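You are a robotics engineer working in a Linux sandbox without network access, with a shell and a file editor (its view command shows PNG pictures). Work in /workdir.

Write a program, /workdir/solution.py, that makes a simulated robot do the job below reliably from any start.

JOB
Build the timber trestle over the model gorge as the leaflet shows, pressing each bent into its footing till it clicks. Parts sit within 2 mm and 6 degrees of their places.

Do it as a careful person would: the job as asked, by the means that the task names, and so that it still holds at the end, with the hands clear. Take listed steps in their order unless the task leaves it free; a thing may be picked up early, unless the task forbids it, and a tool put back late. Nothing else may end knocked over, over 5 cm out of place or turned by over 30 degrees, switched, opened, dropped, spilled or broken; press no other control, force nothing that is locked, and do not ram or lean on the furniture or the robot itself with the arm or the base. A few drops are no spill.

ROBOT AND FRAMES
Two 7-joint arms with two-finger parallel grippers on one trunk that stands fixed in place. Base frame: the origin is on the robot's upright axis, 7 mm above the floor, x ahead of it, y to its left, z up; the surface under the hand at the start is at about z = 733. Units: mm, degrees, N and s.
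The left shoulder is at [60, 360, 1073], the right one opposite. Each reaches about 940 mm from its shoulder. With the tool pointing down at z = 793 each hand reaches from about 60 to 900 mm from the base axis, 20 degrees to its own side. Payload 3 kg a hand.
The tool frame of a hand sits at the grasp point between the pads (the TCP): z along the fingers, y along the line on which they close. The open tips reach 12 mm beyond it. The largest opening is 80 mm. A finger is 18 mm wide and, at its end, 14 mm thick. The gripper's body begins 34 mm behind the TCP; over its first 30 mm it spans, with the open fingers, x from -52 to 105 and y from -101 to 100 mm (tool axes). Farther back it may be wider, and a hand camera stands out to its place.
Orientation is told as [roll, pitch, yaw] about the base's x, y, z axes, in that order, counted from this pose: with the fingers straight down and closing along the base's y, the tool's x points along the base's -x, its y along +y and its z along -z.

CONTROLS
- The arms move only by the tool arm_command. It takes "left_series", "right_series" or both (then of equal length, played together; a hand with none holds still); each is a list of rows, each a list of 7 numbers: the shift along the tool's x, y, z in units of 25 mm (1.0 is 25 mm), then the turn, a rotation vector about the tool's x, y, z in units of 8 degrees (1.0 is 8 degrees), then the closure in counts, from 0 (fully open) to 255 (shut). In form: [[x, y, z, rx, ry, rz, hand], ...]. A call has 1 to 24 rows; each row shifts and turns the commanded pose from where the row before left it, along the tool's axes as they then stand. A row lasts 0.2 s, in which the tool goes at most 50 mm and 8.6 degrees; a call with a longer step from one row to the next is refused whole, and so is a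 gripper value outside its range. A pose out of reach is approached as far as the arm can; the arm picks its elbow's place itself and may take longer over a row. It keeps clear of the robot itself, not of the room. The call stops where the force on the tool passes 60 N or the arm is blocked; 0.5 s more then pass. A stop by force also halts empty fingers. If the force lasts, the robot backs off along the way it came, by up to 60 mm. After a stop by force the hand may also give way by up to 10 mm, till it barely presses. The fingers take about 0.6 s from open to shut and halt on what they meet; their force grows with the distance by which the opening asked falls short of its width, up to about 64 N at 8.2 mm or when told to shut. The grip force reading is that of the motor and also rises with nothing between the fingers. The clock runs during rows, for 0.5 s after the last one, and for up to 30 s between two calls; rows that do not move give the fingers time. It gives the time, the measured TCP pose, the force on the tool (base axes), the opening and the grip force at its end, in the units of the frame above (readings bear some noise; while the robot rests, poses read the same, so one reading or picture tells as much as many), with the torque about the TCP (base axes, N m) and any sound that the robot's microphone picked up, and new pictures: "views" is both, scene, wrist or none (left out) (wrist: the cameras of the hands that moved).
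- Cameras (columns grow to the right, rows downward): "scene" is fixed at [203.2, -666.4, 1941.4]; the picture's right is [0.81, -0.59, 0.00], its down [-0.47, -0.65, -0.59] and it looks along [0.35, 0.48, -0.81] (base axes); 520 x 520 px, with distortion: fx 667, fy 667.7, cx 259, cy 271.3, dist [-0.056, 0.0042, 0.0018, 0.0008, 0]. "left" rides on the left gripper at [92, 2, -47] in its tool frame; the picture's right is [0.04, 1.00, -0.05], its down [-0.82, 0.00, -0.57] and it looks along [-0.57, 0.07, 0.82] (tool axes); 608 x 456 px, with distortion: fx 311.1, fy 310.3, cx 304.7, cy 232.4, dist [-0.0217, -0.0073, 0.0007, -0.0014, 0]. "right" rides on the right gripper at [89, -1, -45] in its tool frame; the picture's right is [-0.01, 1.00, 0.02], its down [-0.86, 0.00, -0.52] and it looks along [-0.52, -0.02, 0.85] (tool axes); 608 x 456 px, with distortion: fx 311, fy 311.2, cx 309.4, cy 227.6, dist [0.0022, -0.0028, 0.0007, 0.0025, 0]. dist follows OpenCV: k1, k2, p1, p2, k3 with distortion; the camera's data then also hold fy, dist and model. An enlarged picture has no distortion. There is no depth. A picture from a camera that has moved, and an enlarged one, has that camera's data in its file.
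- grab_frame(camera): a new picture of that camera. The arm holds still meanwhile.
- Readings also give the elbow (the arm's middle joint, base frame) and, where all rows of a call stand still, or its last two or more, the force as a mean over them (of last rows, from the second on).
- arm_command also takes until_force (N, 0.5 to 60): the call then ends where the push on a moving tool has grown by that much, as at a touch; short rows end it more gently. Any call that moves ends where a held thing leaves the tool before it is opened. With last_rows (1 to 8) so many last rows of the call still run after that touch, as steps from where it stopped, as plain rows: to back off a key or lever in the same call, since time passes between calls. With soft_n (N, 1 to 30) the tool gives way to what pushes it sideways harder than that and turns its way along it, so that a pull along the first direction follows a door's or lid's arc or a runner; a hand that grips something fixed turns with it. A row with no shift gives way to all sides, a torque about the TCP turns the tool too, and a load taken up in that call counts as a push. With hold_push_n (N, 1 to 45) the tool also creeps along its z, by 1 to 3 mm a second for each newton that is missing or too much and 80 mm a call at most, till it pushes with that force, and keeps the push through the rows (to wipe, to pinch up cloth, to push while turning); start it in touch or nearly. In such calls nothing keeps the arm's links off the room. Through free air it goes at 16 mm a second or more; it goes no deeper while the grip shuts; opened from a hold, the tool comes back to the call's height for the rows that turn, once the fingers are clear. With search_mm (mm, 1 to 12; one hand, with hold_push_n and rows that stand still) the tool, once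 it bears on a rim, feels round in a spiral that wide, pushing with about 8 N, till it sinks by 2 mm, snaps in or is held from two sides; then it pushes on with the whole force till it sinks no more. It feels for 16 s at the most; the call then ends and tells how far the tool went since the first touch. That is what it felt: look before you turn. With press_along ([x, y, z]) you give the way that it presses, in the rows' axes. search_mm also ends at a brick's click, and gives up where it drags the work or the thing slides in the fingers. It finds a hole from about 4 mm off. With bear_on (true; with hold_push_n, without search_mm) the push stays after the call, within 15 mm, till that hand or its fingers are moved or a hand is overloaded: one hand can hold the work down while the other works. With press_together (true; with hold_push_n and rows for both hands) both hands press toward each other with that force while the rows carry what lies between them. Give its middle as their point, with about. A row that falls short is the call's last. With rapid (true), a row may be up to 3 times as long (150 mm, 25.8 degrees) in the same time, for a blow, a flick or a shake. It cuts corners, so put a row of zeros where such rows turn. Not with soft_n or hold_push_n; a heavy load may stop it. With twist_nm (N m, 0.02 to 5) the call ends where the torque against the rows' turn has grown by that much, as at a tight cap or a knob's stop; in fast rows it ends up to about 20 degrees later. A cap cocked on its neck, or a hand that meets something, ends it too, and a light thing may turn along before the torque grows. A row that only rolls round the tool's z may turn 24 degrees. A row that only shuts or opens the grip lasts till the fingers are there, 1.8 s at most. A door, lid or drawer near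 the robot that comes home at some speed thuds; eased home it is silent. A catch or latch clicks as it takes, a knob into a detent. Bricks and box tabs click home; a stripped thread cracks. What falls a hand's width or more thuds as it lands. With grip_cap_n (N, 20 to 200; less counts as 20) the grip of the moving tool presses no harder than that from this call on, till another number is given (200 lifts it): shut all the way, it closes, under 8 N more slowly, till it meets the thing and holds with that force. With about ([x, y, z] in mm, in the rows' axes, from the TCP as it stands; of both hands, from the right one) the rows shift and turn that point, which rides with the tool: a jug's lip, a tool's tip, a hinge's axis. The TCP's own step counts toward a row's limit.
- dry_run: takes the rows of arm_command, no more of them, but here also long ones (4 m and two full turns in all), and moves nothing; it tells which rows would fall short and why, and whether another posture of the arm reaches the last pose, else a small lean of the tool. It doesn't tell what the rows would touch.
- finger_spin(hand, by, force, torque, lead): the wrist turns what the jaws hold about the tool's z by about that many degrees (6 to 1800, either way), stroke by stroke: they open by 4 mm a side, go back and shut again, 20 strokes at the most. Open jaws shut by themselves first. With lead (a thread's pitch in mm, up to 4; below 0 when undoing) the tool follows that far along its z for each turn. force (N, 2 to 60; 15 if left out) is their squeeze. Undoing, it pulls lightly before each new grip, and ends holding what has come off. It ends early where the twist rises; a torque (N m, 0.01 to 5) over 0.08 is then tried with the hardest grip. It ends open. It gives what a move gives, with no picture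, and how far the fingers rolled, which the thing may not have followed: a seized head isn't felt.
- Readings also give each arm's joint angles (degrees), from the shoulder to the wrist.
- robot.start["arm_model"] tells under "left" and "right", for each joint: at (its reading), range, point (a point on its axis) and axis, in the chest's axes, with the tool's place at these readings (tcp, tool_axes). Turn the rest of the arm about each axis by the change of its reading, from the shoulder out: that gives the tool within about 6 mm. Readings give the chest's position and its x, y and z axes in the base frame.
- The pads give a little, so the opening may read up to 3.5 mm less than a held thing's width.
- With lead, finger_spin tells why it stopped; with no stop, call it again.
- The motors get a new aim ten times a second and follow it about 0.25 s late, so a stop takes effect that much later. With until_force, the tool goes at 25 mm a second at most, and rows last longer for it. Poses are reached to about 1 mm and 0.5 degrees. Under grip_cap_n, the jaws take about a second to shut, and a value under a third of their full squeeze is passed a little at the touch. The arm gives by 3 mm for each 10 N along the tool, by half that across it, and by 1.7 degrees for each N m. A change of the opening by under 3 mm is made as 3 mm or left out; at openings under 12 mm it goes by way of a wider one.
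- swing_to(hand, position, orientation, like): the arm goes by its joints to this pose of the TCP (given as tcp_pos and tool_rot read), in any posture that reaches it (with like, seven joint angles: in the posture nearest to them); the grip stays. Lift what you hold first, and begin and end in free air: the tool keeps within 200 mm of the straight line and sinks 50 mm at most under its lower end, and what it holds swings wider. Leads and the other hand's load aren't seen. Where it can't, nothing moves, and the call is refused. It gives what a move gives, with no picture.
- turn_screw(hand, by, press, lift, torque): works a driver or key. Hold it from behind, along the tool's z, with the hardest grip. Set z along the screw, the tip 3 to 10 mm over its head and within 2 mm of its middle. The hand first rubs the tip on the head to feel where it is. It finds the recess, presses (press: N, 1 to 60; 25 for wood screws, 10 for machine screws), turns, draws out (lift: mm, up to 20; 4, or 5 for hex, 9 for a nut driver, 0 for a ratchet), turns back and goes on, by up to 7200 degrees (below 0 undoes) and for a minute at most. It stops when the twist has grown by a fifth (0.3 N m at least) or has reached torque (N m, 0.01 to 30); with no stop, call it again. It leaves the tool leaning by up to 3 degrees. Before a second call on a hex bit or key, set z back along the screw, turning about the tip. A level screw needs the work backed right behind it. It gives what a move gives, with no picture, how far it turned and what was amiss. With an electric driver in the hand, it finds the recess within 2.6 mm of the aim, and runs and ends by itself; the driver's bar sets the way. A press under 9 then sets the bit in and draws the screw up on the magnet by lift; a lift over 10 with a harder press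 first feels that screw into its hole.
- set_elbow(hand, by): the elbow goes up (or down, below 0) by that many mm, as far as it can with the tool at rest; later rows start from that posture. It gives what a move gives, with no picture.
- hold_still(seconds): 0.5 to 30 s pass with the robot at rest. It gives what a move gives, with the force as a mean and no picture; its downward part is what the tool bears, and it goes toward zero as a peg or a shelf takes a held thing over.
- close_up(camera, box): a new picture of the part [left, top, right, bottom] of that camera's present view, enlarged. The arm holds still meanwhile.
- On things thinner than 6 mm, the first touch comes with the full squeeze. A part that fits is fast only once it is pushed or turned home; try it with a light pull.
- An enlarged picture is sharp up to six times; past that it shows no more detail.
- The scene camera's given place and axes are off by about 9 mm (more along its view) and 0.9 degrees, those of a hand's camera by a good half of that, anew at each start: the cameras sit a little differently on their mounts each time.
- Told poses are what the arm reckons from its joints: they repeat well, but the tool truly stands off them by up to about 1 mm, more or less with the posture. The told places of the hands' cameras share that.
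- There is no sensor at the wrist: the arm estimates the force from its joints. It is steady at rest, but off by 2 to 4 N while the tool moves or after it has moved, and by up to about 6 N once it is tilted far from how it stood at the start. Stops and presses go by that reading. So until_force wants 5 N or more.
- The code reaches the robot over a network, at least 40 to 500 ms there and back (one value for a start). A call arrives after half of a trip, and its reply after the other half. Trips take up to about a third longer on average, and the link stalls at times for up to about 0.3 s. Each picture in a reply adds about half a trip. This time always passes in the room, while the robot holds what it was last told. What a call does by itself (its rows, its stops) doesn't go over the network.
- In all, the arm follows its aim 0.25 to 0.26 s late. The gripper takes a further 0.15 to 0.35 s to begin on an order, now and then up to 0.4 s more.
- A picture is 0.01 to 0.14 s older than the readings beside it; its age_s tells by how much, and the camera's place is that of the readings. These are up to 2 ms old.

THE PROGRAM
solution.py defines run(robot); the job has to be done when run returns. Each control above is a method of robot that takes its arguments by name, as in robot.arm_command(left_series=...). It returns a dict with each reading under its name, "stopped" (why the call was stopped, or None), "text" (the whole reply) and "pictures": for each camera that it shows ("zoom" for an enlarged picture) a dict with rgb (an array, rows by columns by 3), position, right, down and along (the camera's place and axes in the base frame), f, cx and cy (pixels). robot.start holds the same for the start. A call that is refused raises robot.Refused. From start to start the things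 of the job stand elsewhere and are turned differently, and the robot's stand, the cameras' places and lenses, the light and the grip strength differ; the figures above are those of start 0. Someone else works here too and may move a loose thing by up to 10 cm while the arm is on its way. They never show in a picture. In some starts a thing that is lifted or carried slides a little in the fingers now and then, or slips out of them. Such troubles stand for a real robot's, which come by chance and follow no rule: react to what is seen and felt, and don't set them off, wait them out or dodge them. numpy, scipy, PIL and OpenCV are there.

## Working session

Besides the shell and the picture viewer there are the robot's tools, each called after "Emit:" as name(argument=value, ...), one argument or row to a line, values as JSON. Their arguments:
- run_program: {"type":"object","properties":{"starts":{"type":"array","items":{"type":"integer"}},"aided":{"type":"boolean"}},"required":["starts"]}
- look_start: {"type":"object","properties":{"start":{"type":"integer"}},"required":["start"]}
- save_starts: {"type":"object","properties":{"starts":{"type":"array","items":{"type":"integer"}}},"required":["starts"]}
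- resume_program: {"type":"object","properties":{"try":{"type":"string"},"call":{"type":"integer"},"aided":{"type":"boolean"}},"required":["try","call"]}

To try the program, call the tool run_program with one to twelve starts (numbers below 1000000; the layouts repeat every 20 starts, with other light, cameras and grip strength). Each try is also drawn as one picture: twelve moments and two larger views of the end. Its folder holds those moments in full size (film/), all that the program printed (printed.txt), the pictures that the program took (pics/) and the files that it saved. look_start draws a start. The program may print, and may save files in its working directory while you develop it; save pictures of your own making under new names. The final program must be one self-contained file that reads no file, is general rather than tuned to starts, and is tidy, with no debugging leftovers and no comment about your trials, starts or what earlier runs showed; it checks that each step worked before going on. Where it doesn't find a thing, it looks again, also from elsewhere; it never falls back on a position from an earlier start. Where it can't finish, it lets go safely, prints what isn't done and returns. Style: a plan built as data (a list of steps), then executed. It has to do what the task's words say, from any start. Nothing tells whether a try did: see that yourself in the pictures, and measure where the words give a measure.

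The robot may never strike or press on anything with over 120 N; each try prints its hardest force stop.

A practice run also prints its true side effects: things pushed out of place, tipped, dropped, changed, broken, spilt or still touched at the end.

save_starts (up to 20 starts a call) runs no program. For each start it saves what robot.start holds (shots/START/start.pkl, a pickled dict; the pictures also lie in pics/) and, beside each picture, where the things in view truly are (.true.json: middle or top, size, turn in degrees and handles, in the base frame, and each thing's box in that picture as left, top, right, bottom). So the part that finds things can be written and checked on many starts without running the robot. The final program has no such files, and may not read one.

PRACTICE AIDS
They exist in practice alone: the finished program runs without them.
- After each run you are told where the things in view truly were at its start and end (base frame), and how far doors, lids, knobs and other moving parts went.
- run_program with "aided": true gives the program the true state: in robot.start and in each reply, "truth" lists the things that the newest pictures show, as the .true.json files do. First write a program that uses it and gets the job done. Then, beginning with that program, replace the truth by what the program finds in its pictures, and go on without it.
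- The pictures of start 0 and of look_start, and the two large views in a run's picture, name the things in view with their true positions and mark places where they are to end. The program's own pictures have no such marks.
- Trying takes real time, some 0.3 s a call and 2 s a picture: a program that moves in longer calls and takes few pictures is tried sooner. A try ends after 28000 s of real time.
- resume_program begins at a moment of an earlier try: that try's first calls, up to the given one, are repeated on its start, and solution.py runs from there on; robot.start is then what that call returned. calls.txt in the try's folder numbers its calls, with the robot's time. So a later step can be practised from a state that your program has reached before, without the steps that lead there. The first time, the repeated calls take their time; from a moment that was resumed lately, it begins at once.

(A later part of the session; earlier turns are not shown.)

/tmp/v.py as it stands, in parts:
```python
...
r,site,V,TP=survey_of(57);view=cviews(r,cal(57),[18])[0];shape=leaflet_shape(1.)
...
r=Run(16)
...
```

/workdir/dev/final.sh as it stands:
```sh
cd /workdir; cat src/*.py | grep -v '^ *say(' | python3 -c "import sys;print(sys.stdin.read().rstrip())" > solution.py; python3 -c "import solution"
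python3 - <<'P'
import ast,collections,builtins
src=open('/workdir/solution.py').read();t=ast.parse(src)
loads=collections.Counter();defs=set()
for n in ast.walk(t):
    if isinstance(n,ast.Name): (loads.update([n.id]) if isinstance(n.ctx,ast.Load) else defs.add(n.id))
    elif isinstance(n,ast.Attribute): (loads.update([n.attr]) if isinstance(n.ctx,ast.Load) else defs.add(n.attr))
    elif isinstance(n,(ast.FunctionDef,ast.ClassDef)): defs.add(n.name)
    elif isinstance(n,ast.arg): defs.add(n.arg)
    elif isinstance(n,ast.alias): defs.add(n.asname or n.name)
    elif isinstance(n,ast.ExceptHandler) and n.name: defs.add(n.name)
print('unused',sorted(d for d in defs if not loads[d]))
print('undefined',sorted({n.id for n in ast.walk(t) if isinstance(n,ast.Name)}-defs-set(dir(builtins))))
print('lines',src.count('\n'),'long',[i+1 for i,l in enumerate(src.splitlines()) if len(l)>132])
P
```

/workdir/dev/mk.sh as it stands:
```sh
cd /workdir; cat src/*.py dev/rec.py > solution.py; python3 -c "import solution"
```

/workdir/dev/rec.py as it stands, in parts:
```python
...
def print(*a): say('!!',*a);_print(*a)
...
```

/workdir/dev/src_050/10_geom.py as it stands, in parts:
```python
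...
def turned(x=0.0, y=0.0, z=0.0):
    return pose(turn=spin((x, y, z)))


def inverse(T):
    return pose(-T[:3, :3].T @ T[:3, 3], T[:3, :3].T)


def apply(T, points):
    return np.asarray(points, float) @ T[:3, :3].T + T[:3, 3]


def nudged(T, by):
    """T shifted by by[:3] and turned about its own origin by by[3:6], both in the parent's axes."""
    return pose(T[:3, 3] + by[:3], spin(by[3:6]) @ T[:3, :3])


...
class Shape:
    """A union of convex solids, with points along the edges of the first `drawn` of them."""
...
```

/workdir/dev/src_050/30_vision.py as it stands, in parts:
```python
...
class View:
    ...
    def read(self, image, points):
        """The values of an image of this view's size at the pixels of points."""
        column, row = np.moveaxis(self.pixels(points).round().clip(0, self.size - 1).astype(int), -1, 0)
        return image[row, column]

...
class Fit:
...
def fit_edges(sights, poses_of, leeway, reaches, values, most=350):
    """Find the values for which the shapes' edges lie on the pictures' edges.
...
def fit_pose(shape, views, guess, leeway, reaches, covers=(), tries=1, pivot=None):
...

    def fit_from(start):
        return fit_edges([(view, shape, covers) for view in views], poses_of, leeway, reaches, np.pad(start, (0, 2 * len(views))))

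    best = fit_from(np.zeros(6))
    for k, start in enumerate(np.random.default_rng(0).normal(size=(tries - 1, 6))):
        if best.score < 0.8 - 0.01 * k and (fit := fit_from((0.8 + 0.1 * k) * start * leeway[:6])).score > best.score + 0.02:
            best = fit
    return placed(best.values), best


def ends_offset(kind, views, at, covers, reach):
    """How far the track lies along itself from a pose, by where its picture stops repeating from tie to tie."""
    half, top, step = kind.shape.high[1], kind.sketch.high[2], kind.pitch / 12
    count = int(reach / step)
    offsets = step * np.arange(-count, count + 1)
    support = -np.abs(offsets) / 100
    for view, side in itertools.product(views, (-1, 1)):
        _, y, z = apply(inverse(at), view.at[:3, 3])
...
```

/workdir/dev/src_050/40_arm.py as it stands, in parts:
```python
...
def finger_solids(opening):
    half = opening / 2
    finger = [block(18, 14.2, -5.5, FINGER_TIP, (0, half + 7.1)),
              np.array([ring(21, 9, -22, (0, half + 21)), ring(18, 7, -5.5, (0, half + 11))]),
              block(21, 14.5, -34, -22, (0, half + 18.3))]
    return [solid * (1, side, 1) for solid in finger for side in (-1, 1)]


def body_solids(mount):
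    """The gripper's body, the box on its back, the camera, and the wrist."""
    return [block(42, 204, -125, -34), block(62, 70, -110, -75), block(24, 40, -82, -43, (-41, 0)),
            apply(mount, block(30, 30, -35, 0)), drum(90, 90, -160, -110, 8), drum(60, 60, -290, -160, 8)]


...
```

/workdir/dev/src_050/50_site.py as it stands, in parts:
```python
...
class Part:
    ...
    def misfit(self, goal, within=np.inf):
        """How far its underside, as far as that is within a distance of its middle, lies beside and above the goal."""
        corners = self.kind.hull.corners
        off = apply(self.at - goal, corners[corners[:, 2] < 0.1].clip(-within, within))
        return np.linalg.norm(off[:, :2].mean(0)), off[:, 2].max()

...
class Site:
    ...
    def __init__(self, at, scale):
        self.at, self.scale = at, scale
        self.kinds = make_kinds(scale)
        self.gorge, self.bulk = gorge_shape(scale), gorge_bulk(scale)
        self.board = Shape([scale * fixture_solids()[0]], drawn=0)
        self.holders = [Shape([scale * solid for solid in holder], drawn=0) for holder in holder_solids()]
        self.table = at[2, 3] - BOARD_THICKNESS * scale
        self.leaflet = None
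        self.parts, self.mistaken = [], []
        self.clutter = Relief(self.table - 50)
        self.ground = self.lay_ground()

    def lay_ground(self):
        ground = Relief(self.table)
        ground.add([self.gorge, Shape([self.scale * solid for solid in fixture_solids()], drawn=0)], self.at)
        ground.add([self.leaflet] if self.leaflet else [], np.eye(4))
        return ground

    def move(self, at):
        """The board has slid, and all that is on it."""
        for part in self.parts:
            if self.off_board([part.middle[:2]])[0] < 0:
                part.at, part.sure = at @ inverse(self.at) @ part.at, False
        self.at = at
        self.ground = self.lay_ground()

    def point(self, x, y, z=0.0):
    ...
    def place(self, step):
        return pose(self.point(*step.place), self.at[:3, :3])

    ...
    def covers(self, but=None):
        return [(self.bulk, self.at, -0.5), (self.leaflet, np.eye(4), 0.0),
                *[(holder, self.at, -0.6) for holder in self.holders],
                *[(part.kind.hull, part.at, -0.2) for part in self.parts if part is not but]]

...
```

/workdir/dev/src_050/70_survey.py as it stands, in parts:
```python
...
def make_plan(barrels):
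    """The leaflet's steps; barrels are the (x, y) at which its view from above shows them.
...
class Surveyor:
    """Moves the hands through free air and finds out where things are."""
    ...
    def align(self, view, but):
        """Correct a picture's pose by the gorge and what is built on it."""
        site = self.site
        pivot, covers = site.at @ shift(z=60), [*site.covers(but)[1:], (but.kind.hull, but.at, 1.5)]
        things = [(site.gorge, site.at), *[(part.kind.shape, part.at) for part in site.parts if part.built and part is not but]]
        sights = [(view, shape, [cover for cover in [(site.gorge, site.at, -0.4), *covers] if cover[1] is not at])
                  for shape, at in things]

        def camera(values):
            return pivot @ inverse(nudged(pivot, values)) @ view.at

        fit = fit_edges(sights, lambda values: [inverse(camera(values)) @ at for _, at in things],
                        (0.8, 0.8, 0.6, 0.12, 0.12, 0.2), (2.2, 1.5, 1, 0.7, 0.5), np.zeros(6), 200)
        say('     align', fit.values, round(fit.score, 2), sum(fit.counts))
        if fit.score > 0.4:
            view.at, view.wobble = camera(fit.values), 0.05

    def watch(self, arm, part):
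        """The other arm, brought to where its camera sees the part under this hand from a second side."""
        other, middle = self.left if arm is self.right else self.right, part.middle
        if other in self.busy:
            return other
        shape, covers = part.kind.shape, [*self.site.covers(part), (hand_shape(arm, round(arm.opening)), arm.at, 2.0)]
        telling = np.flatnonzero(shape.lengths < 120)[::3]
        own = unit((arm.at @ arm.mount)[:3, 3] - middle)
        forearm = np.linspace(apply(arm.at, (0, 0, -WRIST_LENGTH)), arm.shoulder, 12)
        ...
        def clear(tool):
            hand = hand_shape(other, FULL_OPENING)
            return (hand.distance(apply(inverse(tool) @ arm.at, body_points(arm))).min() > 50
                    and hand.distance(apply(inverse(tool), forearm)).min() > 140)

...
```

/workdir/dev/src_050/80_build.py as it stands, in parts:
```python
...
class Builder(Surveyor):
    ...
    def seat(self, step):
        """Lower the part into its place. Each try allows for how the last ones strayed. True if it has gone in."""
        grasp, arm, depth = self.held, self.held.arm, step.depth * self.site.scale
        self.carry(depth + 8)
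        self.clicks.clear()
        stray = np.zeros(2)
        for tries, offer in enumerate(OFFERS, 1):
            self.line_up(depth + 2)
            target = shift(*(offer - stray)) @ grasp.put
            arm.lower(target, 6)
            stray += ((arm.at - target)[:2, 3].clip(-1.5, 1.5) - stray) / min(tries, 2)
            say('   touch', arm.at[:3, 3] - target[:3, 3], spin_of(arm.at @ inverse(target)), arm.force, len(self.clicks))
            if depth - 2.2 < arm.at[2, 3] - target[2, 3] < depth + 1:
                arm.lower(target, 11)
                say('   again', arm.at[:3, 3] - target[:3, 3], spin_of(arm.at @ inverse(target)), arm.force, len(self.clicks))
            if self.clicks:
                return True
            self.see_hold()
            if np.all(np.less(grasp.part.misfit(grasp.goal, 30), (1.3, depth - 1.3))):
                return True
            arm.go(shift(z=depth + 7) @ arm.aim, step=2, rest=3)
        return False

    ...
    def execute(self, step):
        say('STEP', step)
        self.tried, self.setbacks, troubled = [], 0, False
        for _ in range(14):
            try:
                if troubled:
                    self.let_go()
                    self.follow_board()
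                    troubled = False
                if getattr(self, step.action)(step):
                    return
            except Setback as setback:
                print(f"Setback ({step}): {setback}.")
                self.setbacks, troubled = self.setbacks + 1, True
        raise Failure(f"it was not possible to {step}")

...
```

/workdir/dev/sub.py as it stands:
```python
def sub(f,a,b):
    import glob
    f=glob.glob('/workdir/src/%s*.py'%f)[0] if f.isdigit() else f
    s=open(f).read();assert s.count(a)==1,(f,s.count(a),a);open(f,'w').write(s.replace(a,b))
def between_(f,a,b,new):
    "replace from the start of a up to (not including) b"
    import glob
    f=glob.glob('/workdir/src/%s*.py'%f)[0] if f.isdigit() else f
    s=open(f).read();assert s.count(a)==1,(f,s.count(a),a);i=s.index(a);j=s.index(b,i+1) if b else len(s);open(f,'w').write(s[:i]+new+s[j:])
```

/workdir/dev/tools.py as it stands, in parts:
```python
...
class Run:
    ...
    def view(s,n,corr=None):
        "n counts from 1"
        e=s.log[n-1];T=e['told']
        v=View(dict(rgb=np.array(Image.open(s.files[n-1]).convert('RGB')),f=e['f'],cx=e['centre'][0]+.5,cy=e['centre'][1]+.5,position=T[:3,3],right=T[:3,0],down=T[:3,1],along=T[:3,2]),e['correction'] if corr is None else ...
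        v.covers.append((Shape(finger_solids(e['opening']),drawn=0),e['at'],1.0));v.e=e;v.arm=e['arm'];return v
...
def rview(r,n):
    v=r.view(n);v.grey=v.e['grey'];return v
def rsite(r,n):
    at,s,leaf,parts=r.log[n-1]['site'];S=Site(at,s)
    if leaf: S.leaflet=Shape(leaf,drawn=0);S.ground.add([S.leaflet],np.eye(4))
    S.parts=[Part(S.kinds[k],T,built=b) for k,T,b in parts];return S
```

```bash
cd /workdir; cat > dev/al2.py <<'P'
import re,sys,glob,numpy as np
np.set_printoptions(precision=2,suppress=True,linewidth=200)
for run in sys.argv[1:]:
    D=[];SC=[];E=[]
    for f in sorted(glob.glob(f'/workdir/runs/{run}_start*/log.txt')):
        if 'start108' in f: continue
        G=[];cur=[]
        for l in open(f):
            if 'STEP' in l: step=l.split('STEP')[1].strip()
            if ' align ' in l: cur.append([float(x) for x in re.findall(r'\[([^\]]*)\]',l)[1].split()]+[float(l.split(']')[2].split()[0])])
            elif cur: G.append((step,np.array(cur)));cur=[]
        for (s0,a),(s1,b) in zip(G,G[1:]):
            if s0.startswith('fit') and s1==s0.replace('fit','check'):
                D.append(np.hypot(*(b[0,:2]-a[0,:2])))
                if D[-1]>.8 or b[0,6]<a[0,6]-.2: print(f[14:26],s0,a[0,[0,1,6]],b[0,[0,1,6]])
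        if 'start119' not in f: SC+=[(a[:,6].min(),a[:,6].max()) for s,a in G]
        E.append(np.hypot(*np.median(np.concatenate([a for s,a in G[-4:]]),0)[:2]))
    print(run,len(D),np.percentile(D,[50,90,97]),'min/max score pct',np.percentile(SC,[0,1,5,20],axis=0).T.tolist(),'end',np.array(E))
P
python3 dev/al2.py 023 029 045 050; grep -n "def nudged" -A4 src/10_geom.py; grep -n "def fit_edges" -A48 src/30_vision.py
```

```text
023 75 [0.12 0.37 0.58] min/max score pct [[0.34, 0.41, 0.46, 0.54], [0.5, 0.55, 0.59, 0.65]] end [0.13 0.3  0.58 0.17 0.14 0.22 0.17 0.51 0.49 0.12]
029_start91/ fit the platform on the right [ 0.28 -0.43  0.41] [-0.18  0.26  0.45]
029 72 [0.15 0.31 0.56] min/max score pct [[0.0, 0.0, 0.45, 0.52], [0.46, 0.55, 0.59, 0.65]] end [0.25 1.19 0.48 0.57 0.33 0.54 0.03 0.85 0.7  0.57]
045_start109 fit the abutment on the left [1.53 0.11 0.34] [1.27 1.18 0.58]
045 72 [0.16 0.48 0.71] min/max score pct [[0.0, 0.36, 0.446, 0.52], [0.49, 0.5392, 0.59, 0.65]] end [0.33 0.18 0.44 0.45 0.31 0.57 0.44 0.13 0.34]
050_start119 fit the stringer in the middle [0.89 0.06 0.72] [-0.57  0.29  0.37]
050_start119 fit the platform on the left [-0.11  0.47  0.34] [ 2.67 -0.03  0.61]
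050 79 [0.18 0.39 0.59] min/max score pct [[0.27, 0.44, 0.48, 0.54], [0.47, 0.54, 0.61, 0.66]] end [0.51 0.42 0.31 0.39 0.31 0.29 0.07 0.37 1.27 0.16]
46:def nudged(T, by):
47-    """T shifted by by[:3] and turned about its own origin by by[3:6], both in the parent's axes."""
48-    return pose(T[:3, 3] + by[:3], spin(by[3:6]) @ T[:3, :3])
49-
50-
184:def fit_edges(sights, poses_of, leeway, reaches, values, most=350):
185-    """Find the values for which the shapes' edges lie on the pictures' edges.
186-
187-    sights: (view, shape, covers); poses_of(values): the shape's pose in the camera for each sight;
188-    leeway: how far each value may plausibly be from zero; reaches: search widths in mm, round by round;
189-    values: where to start.
190-    """
191-    leeway = np.asarray(leeway, float)
192-    for reach in reaches:
193-        found, counts = [], []
194-        for (view, shape, covers), seen_as in zip(sights, poses_of(values)):
195-            index, pixels, normals = visible_edges(view, shape, seen_as, covers)
196-            counts.append(len(index))
197-            keep = np.arange(len(index))[::len(index) // most + 1]
198-            per_mm = view.f / max(apply(seen_as, shape.points[index].mean(0) if len(index) else shape.middle)[2], 20)
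199-            width = max(reach * per_mm, 2.0)
200-            if width < 7:
201-                keep = keep[lone_edges(pixels[keep], normals[keep])]
202-            index, pixels, normals = index[keep], pixels[keep], normals[keep]
203-            offset, strength = edge_offsets(view, pixels, normals, width) if len(index) else np.zeros((2, 0, 3))
204-            trust = strength ** 2 / (strength ** 2 + 0.07 ** 2) * np.sqrt(strength / (strength[:, :1] + 1e-9))
205-            if reach > 1.2 and (outer := on_outline(view, shape, seen_as, pixels, normals)).sum() > 0.1 * len(index):
206-                trust[~outer] *= 0.15
207-            found.append((view, shape.points[index], normals, (pixels * normals).sum(1)[:, None] + offset, trust,
208-                          np.full(len(index), width), np.full(len(index), max(0.8, 0.16 * per_mm))))
209-        goal, trust, width, close = (np.concatenate([f[k] for f in found]) for k in (3, 4, 5, 6))
210-
211-        def lines(trial):
212-            return np.concatenate([(f[0].flat(apply(T, f[1])) * f[2]).sum(1) for f, T in zip(found, poses_of(trial))])
213-
214-        here = lines(values)
215-        slopes = np.array([(lines(values + 1e-3 * row) - here) * 1e3 for row in np.diag(leeway)]).T
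216-        change, rows = np.zeros(len(leeway)), np.arange(len(here))
217-        for share in (0.7, 0.5, 0.35, 0.25, 0.2, 0.2):
218-            errors = goal - (here + slopes @ change)[:, None]
219-            weights = trust / (1 + (errors / (share * width[:, None] + 0.2)) ** 2) ** 2
220-            pick = weights.argmax(1)
221-            weight = weights[rows, pick] / (0.25 * width + 0.8) ** 2
222-            normal = slopes.T @ (slopes * weight[:, None]) + np.eye(len(leeway))
223-            change = np.linalg.solve(normal, slopes.T @ (weight * (goal[rows, pick] - here)) - values / leeway)
224-        values = values + change * leeway
225-    hits = (np.minimum(trust * 2.5, 1) * (np.abs(goal - lines(values)[:, None]) < close[:, None])).max(1)
226-    scores = [h.mean() if len(h) else 0.0 for h in np.split(hits, np.cumsum([len(f[1]) for f in found])[:-1])]
227-    return Fit(values, scores, counts)
228-
229-
230-def fit_pose(shape, views, guess, leeway, reaches, covers=(), tries=1, pivot=None):
231-    """The pose near the guess that fits the pictures.
232-
```

```bash
cd /workdir && python3 - <<'P'
exec(open('/workdir/dev/sub.py').read())
sub('50','''        self.parts, self.mistaken = [], []
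''','''        self.parts, self.mistaken = [], []
        self.drifts = [np.zeros(6)] * 2
''')
sub('50','''        self.at = at
        self.ground = self.lay_ground()
''','''        self.at, self.drifts = at, [np.zeros(6)] * 2
        self.ground = self.lay_ground()

    @property
    def drift(self):
        """The shift and turn by which the latest pictures show the board to have crept."""
        return np.median(self.drifts[-5:], 0) * (1, 1, 0, 0, 0, 1)
''')
between_('70','''        fit = fit_edges(sights, lambda values''','''    def watch(''','''        def fit_from(start):
            return fit_edges(sights, lambda values: [inverse(camera(values)) @ at for _, at in things],
                             (0.8, 0.8, 0.6, 0.12, 0.12, 0.2), (2.2, 1.5, 1, 0.7, 0.5), start, 200)

        fit = fit_from(site.drift)
        for angle in (0, 180, 60, 240, 120, 300):
            if fit.score < 0.54:
                other = fit_from(site.drift + np.r_[apply(turned(z=angle), (2, 0, 0)), 0, 0, 0])
                fit = other if other.score > fit.score + 0.04 else fit
        say('     align', fit.values, round(fit.score, 2), sum(fit.counts))
        if fit.score > 0.42:
            site.drifts.append(fit.values)
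            view.at, view.wobble = camera(fit.values), 0.05
        else:
            view.at = camera(site.drift)

''')
sub('80','''                    troubled = False
''','''                    troubled = False
                if np.linalg.norm(self.site.drift * (1, 1, 0, 0, 0, 2)) > 0.9:
                    say('   CREPT', self.site.drift)
                    self.site.move(nudged(self.site.at, self.site.drift))
''')
P
cat > dev/t51.py <<'P'
exec(open('/workdir/dev/tools.py').read())
import time,re
out=[]
def say(*a): out.append(a)
d=sys.argv[1];a,b=map(int,sys.argv[2:4]);r=Run('/workdir/runs/'+d)
L=[l for l in open(f'/workdir/runs/{d}/log.txt')];G=[];step=None
for l in L:
    if 'STEP' in l: step=l.split('STEP')[1].strip()
    if ' align ' in l:
        n=int(l[1:4])
        if not G or G[-1][0]!=n: G.append((n,step,[]))
        G[-1][2].append([float(x) for x in re.findall(r'\[([^\]]*)\]',l)[1].split()][:2]+[float(l.split(']')[2].split()[0])])
plan={str(s):s for s in make_plan([(-29,50),(29,-50)])}
drifts=None
for n,step,old in G:
    if not a<=n<=b: continue
    S=Surveyor.__new__(Surveyor);site=S.site=rsite(r,n);site.drifts=drifts or site.drifts;drifts=site.drifts
    st=plan[step];part=min([p for p in site.parts if p.kind.name==st.part],key=lambda p:np.linalg.norm(p.at[:3,3]-site.place(st)[:3,3]))
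    out.clear();t=time.time();e=r.log[n-1];own=rview(r,n)
    hand=Shape(finger_solids(round(e['opening']))+body_solids(inverse(e['at'])@own.at),drawn=0)
    for k in range(n-len(old)+1,n+1):
        v=rview(r,k)
        if k<n: v.covers.append((hand,e['at'],1.5))
        S.align(v,part)
    print(n,step[:14],' '.join(f'{o[0]:.1f},{o[1]:.1f}:{o[2]:.2f}>{x[1][0]:.1f},{x[1][1]:.1f}:{x[2]:.2f}' for o,x in zip(old,out)),round(time.time()-t,1))
P
python3 dev/t51.py 050_start119 121 165; python3 dev/t51.py 050_start119 216 230
```

```text
121 fit the string 0.9,0.1:0.72>0.9,0.1:0.73 0.5,0.3:0.66>0.5,0.3:0.66 0.6
123 check the stri -0.6,0.3:0.37>2.9,0.4:0.59 -0.5,0.8:0.38>2.2,0.7:0.62 1.0
125 check the abut -0.1,0.0:0.44>2.4,0.6:0.70 -1.1,0.3:0.39>2.3,0.1:0.53 1.9
127 check the abut -0.1,-0.2:0.46>2.8,0.5:0.59 2.0,-0.2:0.74>2.0,-0.2:0.73 0.4
133 fit the string 1.4,0.3:0.39>3.0,0.3:0.66 1.8,0.6:0.88>1.8,0.6:0.88 0.6
135 fit the string -0.4,0.2:0.37>2.9,0.6:0.57 2.0,1.1:0.74>2.0,1.1:0.72 0.6
137 fit the string -0.4,0.1:0.34>2.8,0.5:0.53 2.2,1.5:0.66>2.2,1.5:0.66 1.8
139 check the stri -0.3,0.1:0.37>2.9,0.6:0.62 0.5,1.5:0.33>2.2,1.1:0.55 0.7
141 check the stri -0.6,-0.6:0.35>2.4,-0.2:0.58 1.8,0.2:0.63>1.8,0.2:0.62 1.2
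143 check the stri -0.3,-0.5:0.40>2.8,-0.3:0.65 2.1,0.0:0.71>2.1,0.0:0.71 0.9
150 fit the track  -0.6,-0.2:0.36>2.3,-0.2:0.65 0.7,-0.1:0.33>2.2,0.0:0.64 2.0,0.7:0.77>2.0,0.7:0.77 0.9
153 fit the track  -0.6,-0.1:0.46>2.4,-0.2:0.64 -0.4,-0.2:0.37>2.1,0.2:0.62 2.2,0.6:0.78>2.2,0.6:0.78 1.0
156 fit the track  -0.6,-0.1:0.44>2.3,-0.2:0.65 0.5,0.1:0.36>2.0,0.2:0.60 -0.8,0.7:0.67>2.4,0.7:0.87 1.0
159 fit the track  -0.6,-0.2:0.49>2.4,-0.3:0.62 -0.4,-0.3:0.35>2.1,0.1:0.61 2.2,0.6:0.85>2.2,0.6:0.85 1.0
162 fit the track  -0.9,-0.1:0.47>2.1,-0.1:0.65 2.2,0.0:0.57>2.2,0.0:0.57 2.1,0.6:0.85>2.1,0.6:0.86 1.0
165 fit the track  -0.6,-0.2:0.46>2.4,-0.2:0.68 -0.1,-0.2:0.33>2.3,0.1:0.58 0.1,0.5:0.52>2.3,0.5:0.84 1.1
216 check the trac -0.3,0.2:0.39>2.7,0.4:0.61 -0.2,0.1:0.31>2.9,0.2:0.49 2.0,0.2:0.63>2.1,0.2:0.61 3.3
222 fit the platfo -0.1,-0.0:0.37>2.9,-0.4:0.60 -1.2,-0.2:0.39>2.2,-0.3:0.66 0.7
224 fit the platfo -0.1,-0.1:0.39>2.7,-0.0:0.57 1.9,0.1:0.62>1.8,0.0:0.62 0.7
226 fit the platfo 0.1,0.0:0.35>2.8,-0.1:0.58 -1.1,-0.2:0.40>2.0,-0.2:0.59 0.6
228 fit the platfo -0.1,0.1:0.36>2.8,0.2:0.57 2.1,0.1:0.59>2.1,0.1:0.61 0.6
230 fit the platfo -0.2,0.1:0.37>2.7,0.1:0.56 0.1,-0.2:0.43>2.0,-0.1:0.69 0.5
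```

```bash
cd /workdir; cat > dev/nf.py <<'P'
"near failures: steps with many pictures / touches"
import re,sys,glob
for run in sys.argv[1:]:
    for f in sorted(glob.glob(f'/workdir/runs/{run}_start*/log.txt')):
        S=[]
        for l in open(f):
            if 'STEP' in l: S.append([l.split('STEP')[1].strip().replace('the ',''),int(l[1:4]),0,0,0,0])
            if S and l[0]=='[': S[-1][2]=int(l[1:4])-S[-1][1];S[-1][3]+='  touch' in l;S[-1][4]+='GRASP' in l;S[-1][5]+='CHECK' in l
        o=[f'{s}:p{p}t{t}g{g}'+'C'*c for s,_,p,t,g,c in S if p>21 or t>2 or c>1]
        x=sum('CREPT' in l for l in open(f));m=[l[14:150] for l in open(f) if '** MOVE' in l and 'left the tool' not in l]
        if o or x or m: print(f[14:26],'; '.join(o),'crept'*x,*m[:2])
P
python3 dev/nf.py 045 050 | grep -v start108; awk '/STEP fit the track/{f=1} /STEP check the track/{exit} f&&/touch|again|in hand|GRASP|found|slid/{print}' runs/050_start118/log.txt | cut -c1-170
```

```text
045_start106 check stringer on left:p18t1g1CCC 
045_start109 fit track in middle:p28t2g1 
050_start111 fit track in middle:p22t1g2 
050_start112 fit abutment on left:p22t1g2 
050_start113 check platform on left:p4t0g0CC 
050_start114 clear abutment on right:p27t0g0 
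050_start115   ** MOVE right None  [617.  135.7 811.5] [622.6  133.4  810.62] [0.06 0.09 2.23] [-0.2  1.2  0.5] 19.9 [22.0, 58.7, 28.4, 72.6, -28.5, 55
050_start118 fit track in middle:p31t3g1 
050_start119 check abutment on right:p4t0g0CC; fit track in middle:p55t4g1; fit platform on right:p52t7g1; check track in middle:p24t1g1CCC 
[137 1391]    found track[532, 160, 739]L0:0.82 platf[608, 285, 744]L0:0.86
[137 1397]   GRASP track right 13  from [532. 160. 739.] 0 [-0.  0. 92.] [-0. -0. 92.] 31 12 to [739. -76. 834.] 0
[141 1425]    in hand [1.26 0.4  0.8 ] [ 0.45  0.17 -0.04] [0.76 0.7  0.62] [399, 188, 269] off [-0.74 -1.61 23.41] [-0.04 -0.32 -0.15]
[144 1437]    in hand [-0.07  0.24 -0.15] [ 0.31  0.02 -0.05] [0.62 0.62 0.68] [400, 188, 267] off [-0.23  0.34  5.44] [-0.36 -0.17 -0.12]
[144 1446]    touch [-0.06 -0.17 -0.28] [-0.06  0.14  0.34] [-0.3  1.   2.3] 0
[147 1453]      slid 9 0.65
[147 1455]    in hand [-1.32 -0.13 -0.28] [-0.55  0.26  0.06] [0.71 0.43 0.69] [404, 182, 265] off [0.24 1.42 0.6 ] [-0.29  0.66  0.29]
[150 1475]    in hand [1.31 0.02 0.08] [ 0.67 -0.21 -0.02] [0.59 0.6  0.7 ] [399, 184, 268] off [0.26 0.23 9.77] [0.02 0.01 0.34]
[153 1489]    in hand [-0.29  0.41 -0.13] [ 0.06 -0.03  0.03] [0.53 0.65 0.69] [400, 184, 264] off [0.34 0.3  4.98] [ 0.03 -0.06  0.32]
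[153 1498]    touch [-0.14  0.05  0.16] [-0.07 -0.04  0.27] [-0.2 -0.8  3.3] 0
[156 1507]      slid 9 0.61
[156 1509]    in hand [-1.03 -0.49 -0.14] [-0.74  0.28  0.05] [0.67 0.41 0.67] [404, 182, 265] off [0.42 1.45 0.53] [-0.3   0.67  0.2 ]
[159 1533]    in hand [1.35 0.05 0.15] [ 0.93 -0.25 -0.05] [0.54 0.6  0.69] [398, 186, 267] off [ 0.55  0.18 10.06] [ 0.01 -0.24  0.3 ]
[162 1549]    in hand [-0.14  0.24  0.14] [-0.19 -0.    0.01] [0.54 0.64 0.68] [400, 186, 267] off [-0.04  0.91  4.92] [-0.   -0.05  0.29]
[162 1558]    touch [ 0.13  0.09 -0.19] [-0.09 -0.33 -0.24] [0.2 0.4 3.2] 0
[165 1565]      slid 3 0.62
[165 1568]    in hand [-0.75 -0.33 -0.03] [-0.43  0.22  0.03] [0.63 0.4  0.75] [402, 188, 265] off [0.31 0.83 0.25] [-0.25  0.11 -0.2 ]
```

```bash
cd /workdir && python3 - <<'P'
exec(open('/workdir/dev/sub.py').read())
sub('80','''            if np.all(np.less(grasp.part.misfit(grasp.goal, 30), (1.3, depth - 1.3))):
''','''            aside, above = grasp.part.misfit(grasp.goal, 30)
            if above < depth - 1.3 and aside < (2 if above < 1 else 1.3):
''')
P
grep -B6 -A6 "\*\* MOVE" runs/050_start115/log.txt | cut -c1-260; tail -22 runs/050_start113/log.txt | grep -v "unwind\|no route" | cut -c1-170; grep -h CHECK runs/050_*/log.txt runs/045_start10[0-79]/log.txt | python3 -c "
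import sys,re,numpy as np
R=[]
for l in sys.stdin:
    g=re.findall(r'\[([^\]]*)\]',l);R.append([np.mean([float(x) for x in g[2].split()]),*[float(x) for x in g[3].split()],float(l.split()[-1])])
R=np.array(R);np.set_printoptions(precision=2,suppress=True)
print(len(R));print(np.percentile(R,[0,2,5,50,95,98,100],axis=0))"
```

```text
[ 55  637]      press [ 0.05  0.67 -1.27] [1.1 0.1 9.8]
[ 55  639]      press [ 0.15 -0.13 -1.27] [ 1.1  0.4 16.3]
[ 55  642]      press [-0.35  0.37 -2.27] [ 3.  -0.7 19.2]
[ 55  645] STEP fit the short bent on the right
[ 55  649]   GRASP short bent right 1  from [623. 133. 771.] 0 [-0. -0.  2.] [-0.  0.  2.] 8 12 to [ 715. -192.  796.] 0
[ 56  655]    pregrasp 50 [-0.27  0.46  0.13  0.25  0.1   0.07] 0.89
[ 56  656]    ** MOVE right None  [617.  135.7 811.5] [622.6  133.4  810.62] [0.06 0.09 2.23] [-0.2  1.2  0.5] 19.9 [22.0, 58.7, 28.4, 72.6, -28.5, 55.8, 52.2] []
[ 56  656]      settle [-5.6   2.3   0.88] 0.72
[ 56  658]      settle [-0.3  -0.8  -0.12] 0.21
[ 56  659]      settle [-0.2   0.1  -0.02] 0.21
[ 56  662]    closed [-0.12  0.37 -0.58] 6.5 7.7 [1.9 1.5 0.3]
[ 56  672]    watcher [-224.03  253.18  319.52] [-33.67 -16.47 -47.58]
[ 58  679]      align [-0.07 -0.21  0.24 -0.09 -0.03 -0.  ] 0.62 1498
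[186 1646]      opened 16.9 17.0
[186 1648] STEP check the platform on the right
[188 1651]      align [ 1.3  -0.15  0.45 -0.03  0.17 -0.1 ] 0.55 1969
[188 1651]      align [ 0.71  0.02  0.81  0.03 -0.   -0.14] 0.94 113
[188 1652]    CHECK [-0.57 -0.8   0.35  0.22 -1.12 -0.07] [0.75 0.51] [0.86 0.55 1.14] 0.91
[188 1652] STEP check the track in the middle
[188 1661]    watcher [-264.38  239.46  414.59] [-14.7  -10.85 -33.53]
[191 1666]      align [-0.21  0.35  0.47  0.02  0.06 -0.25] 0.52 1321
[191 1667]      align [ 0.05 -0.22 -0.1   0.12  0.11 -0.16] 0.67 1767
[191 1667]      align [ 0.32 -0.39  0.4   0.03  0.   -0.16] 0.66 2719
[191 1669]    CHECK [ 0.01 -0.   -0.01 -0.01  0.07 -0.  ] [0.76 0.62 0.87] [0.83 0.29 0.24] 0.51
[191 1669] STEP check the platform on the left
[191 1676]    watcher [-315.18 -174.99  299.95] [ 24.63 -23.01  37.03]
[193 1680]      align [ 0.49 -1.18  0.88  0.02  0.1  -0.19] 0.53 2638
[193 1681]      align [ 0.22 -0.29  0.97  0.14  0.14 -0.2 ] 0.55 2620
[193 1681]    CHECK [-0.01  0.09 -0.11  0.08 -0.11  0.27] [0.7  0.81] [ 0.1  -0.09  0.3 ] 0.88
[193 1681] !! The trestle is built.
[193 1687] cpu 207.526116918 MB 343 most wound [49.2, 45.2]
266
[[ 0.24  0.02 -0.36  0.04  0.13]
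 [ 0.56  0.05 -0.19  0.09  0.45]
 [ 0.61  0.08 -0.11  0.12  0.6 ]
 [ 0.77  0.33  0.37  0.37  0.89]
 [ 0.89  1.18  0.9   1.48  0.91]
 [ 0.91  2.03  1.03  1.64  0.91]
 [ 0.93  4.33  1.83  2.46  0.91]]
```

```bash
cd /workdir && grep -m1 -A9 "STEP check the platform on the left" runs/050_start113/log.txt | cut -c1-150; sh dev/final.sh; sh dev/mk.sh; rm -rf dev/src_051; cp -r src dev/src_051
```

```text
[169 1525] STEP check the platform on the left
[171 1528]      align [ 0.04  0.77 -0.51 -0.23  0.14 -0.23] 0.65 872
[171 1528]      align [ 0.09 -0.37  0.78  0.1   0.15  0.09] 0.64 2128
[171 1529]    CHECK [ 0.09 -0.07  1.63  1.25  0.1  -0.26] [0.89 0.41] [0.15 1.83 1.28] 0.9
[171 1538]    watcher [-315.18 -174.99  299.95] [ 24.63 -23.01  37.03]
[173 1543]      align [ 0.64 -0.86  0.92  0.02  0.1  -0.19] 0.52 2627
[173 1543]      align [ 0.15 -0.6   0.93  0.08  0.09 -0.11] 0.54 2531
[173 1544]    CHECK [ 0.06  0.01 -0.04  0.18 -0.18  0.32] [0.67 0.75] [0.1  0.02 0.41] 0.89
[173 1544] STEP check the track in the middle
[173 1552]    watcher [-264.38  239.46  414.59] [-14.7  -10.85 -33.53]
unused ['_', '__str__', 'run']
undefined []
lines 2133 long []
```

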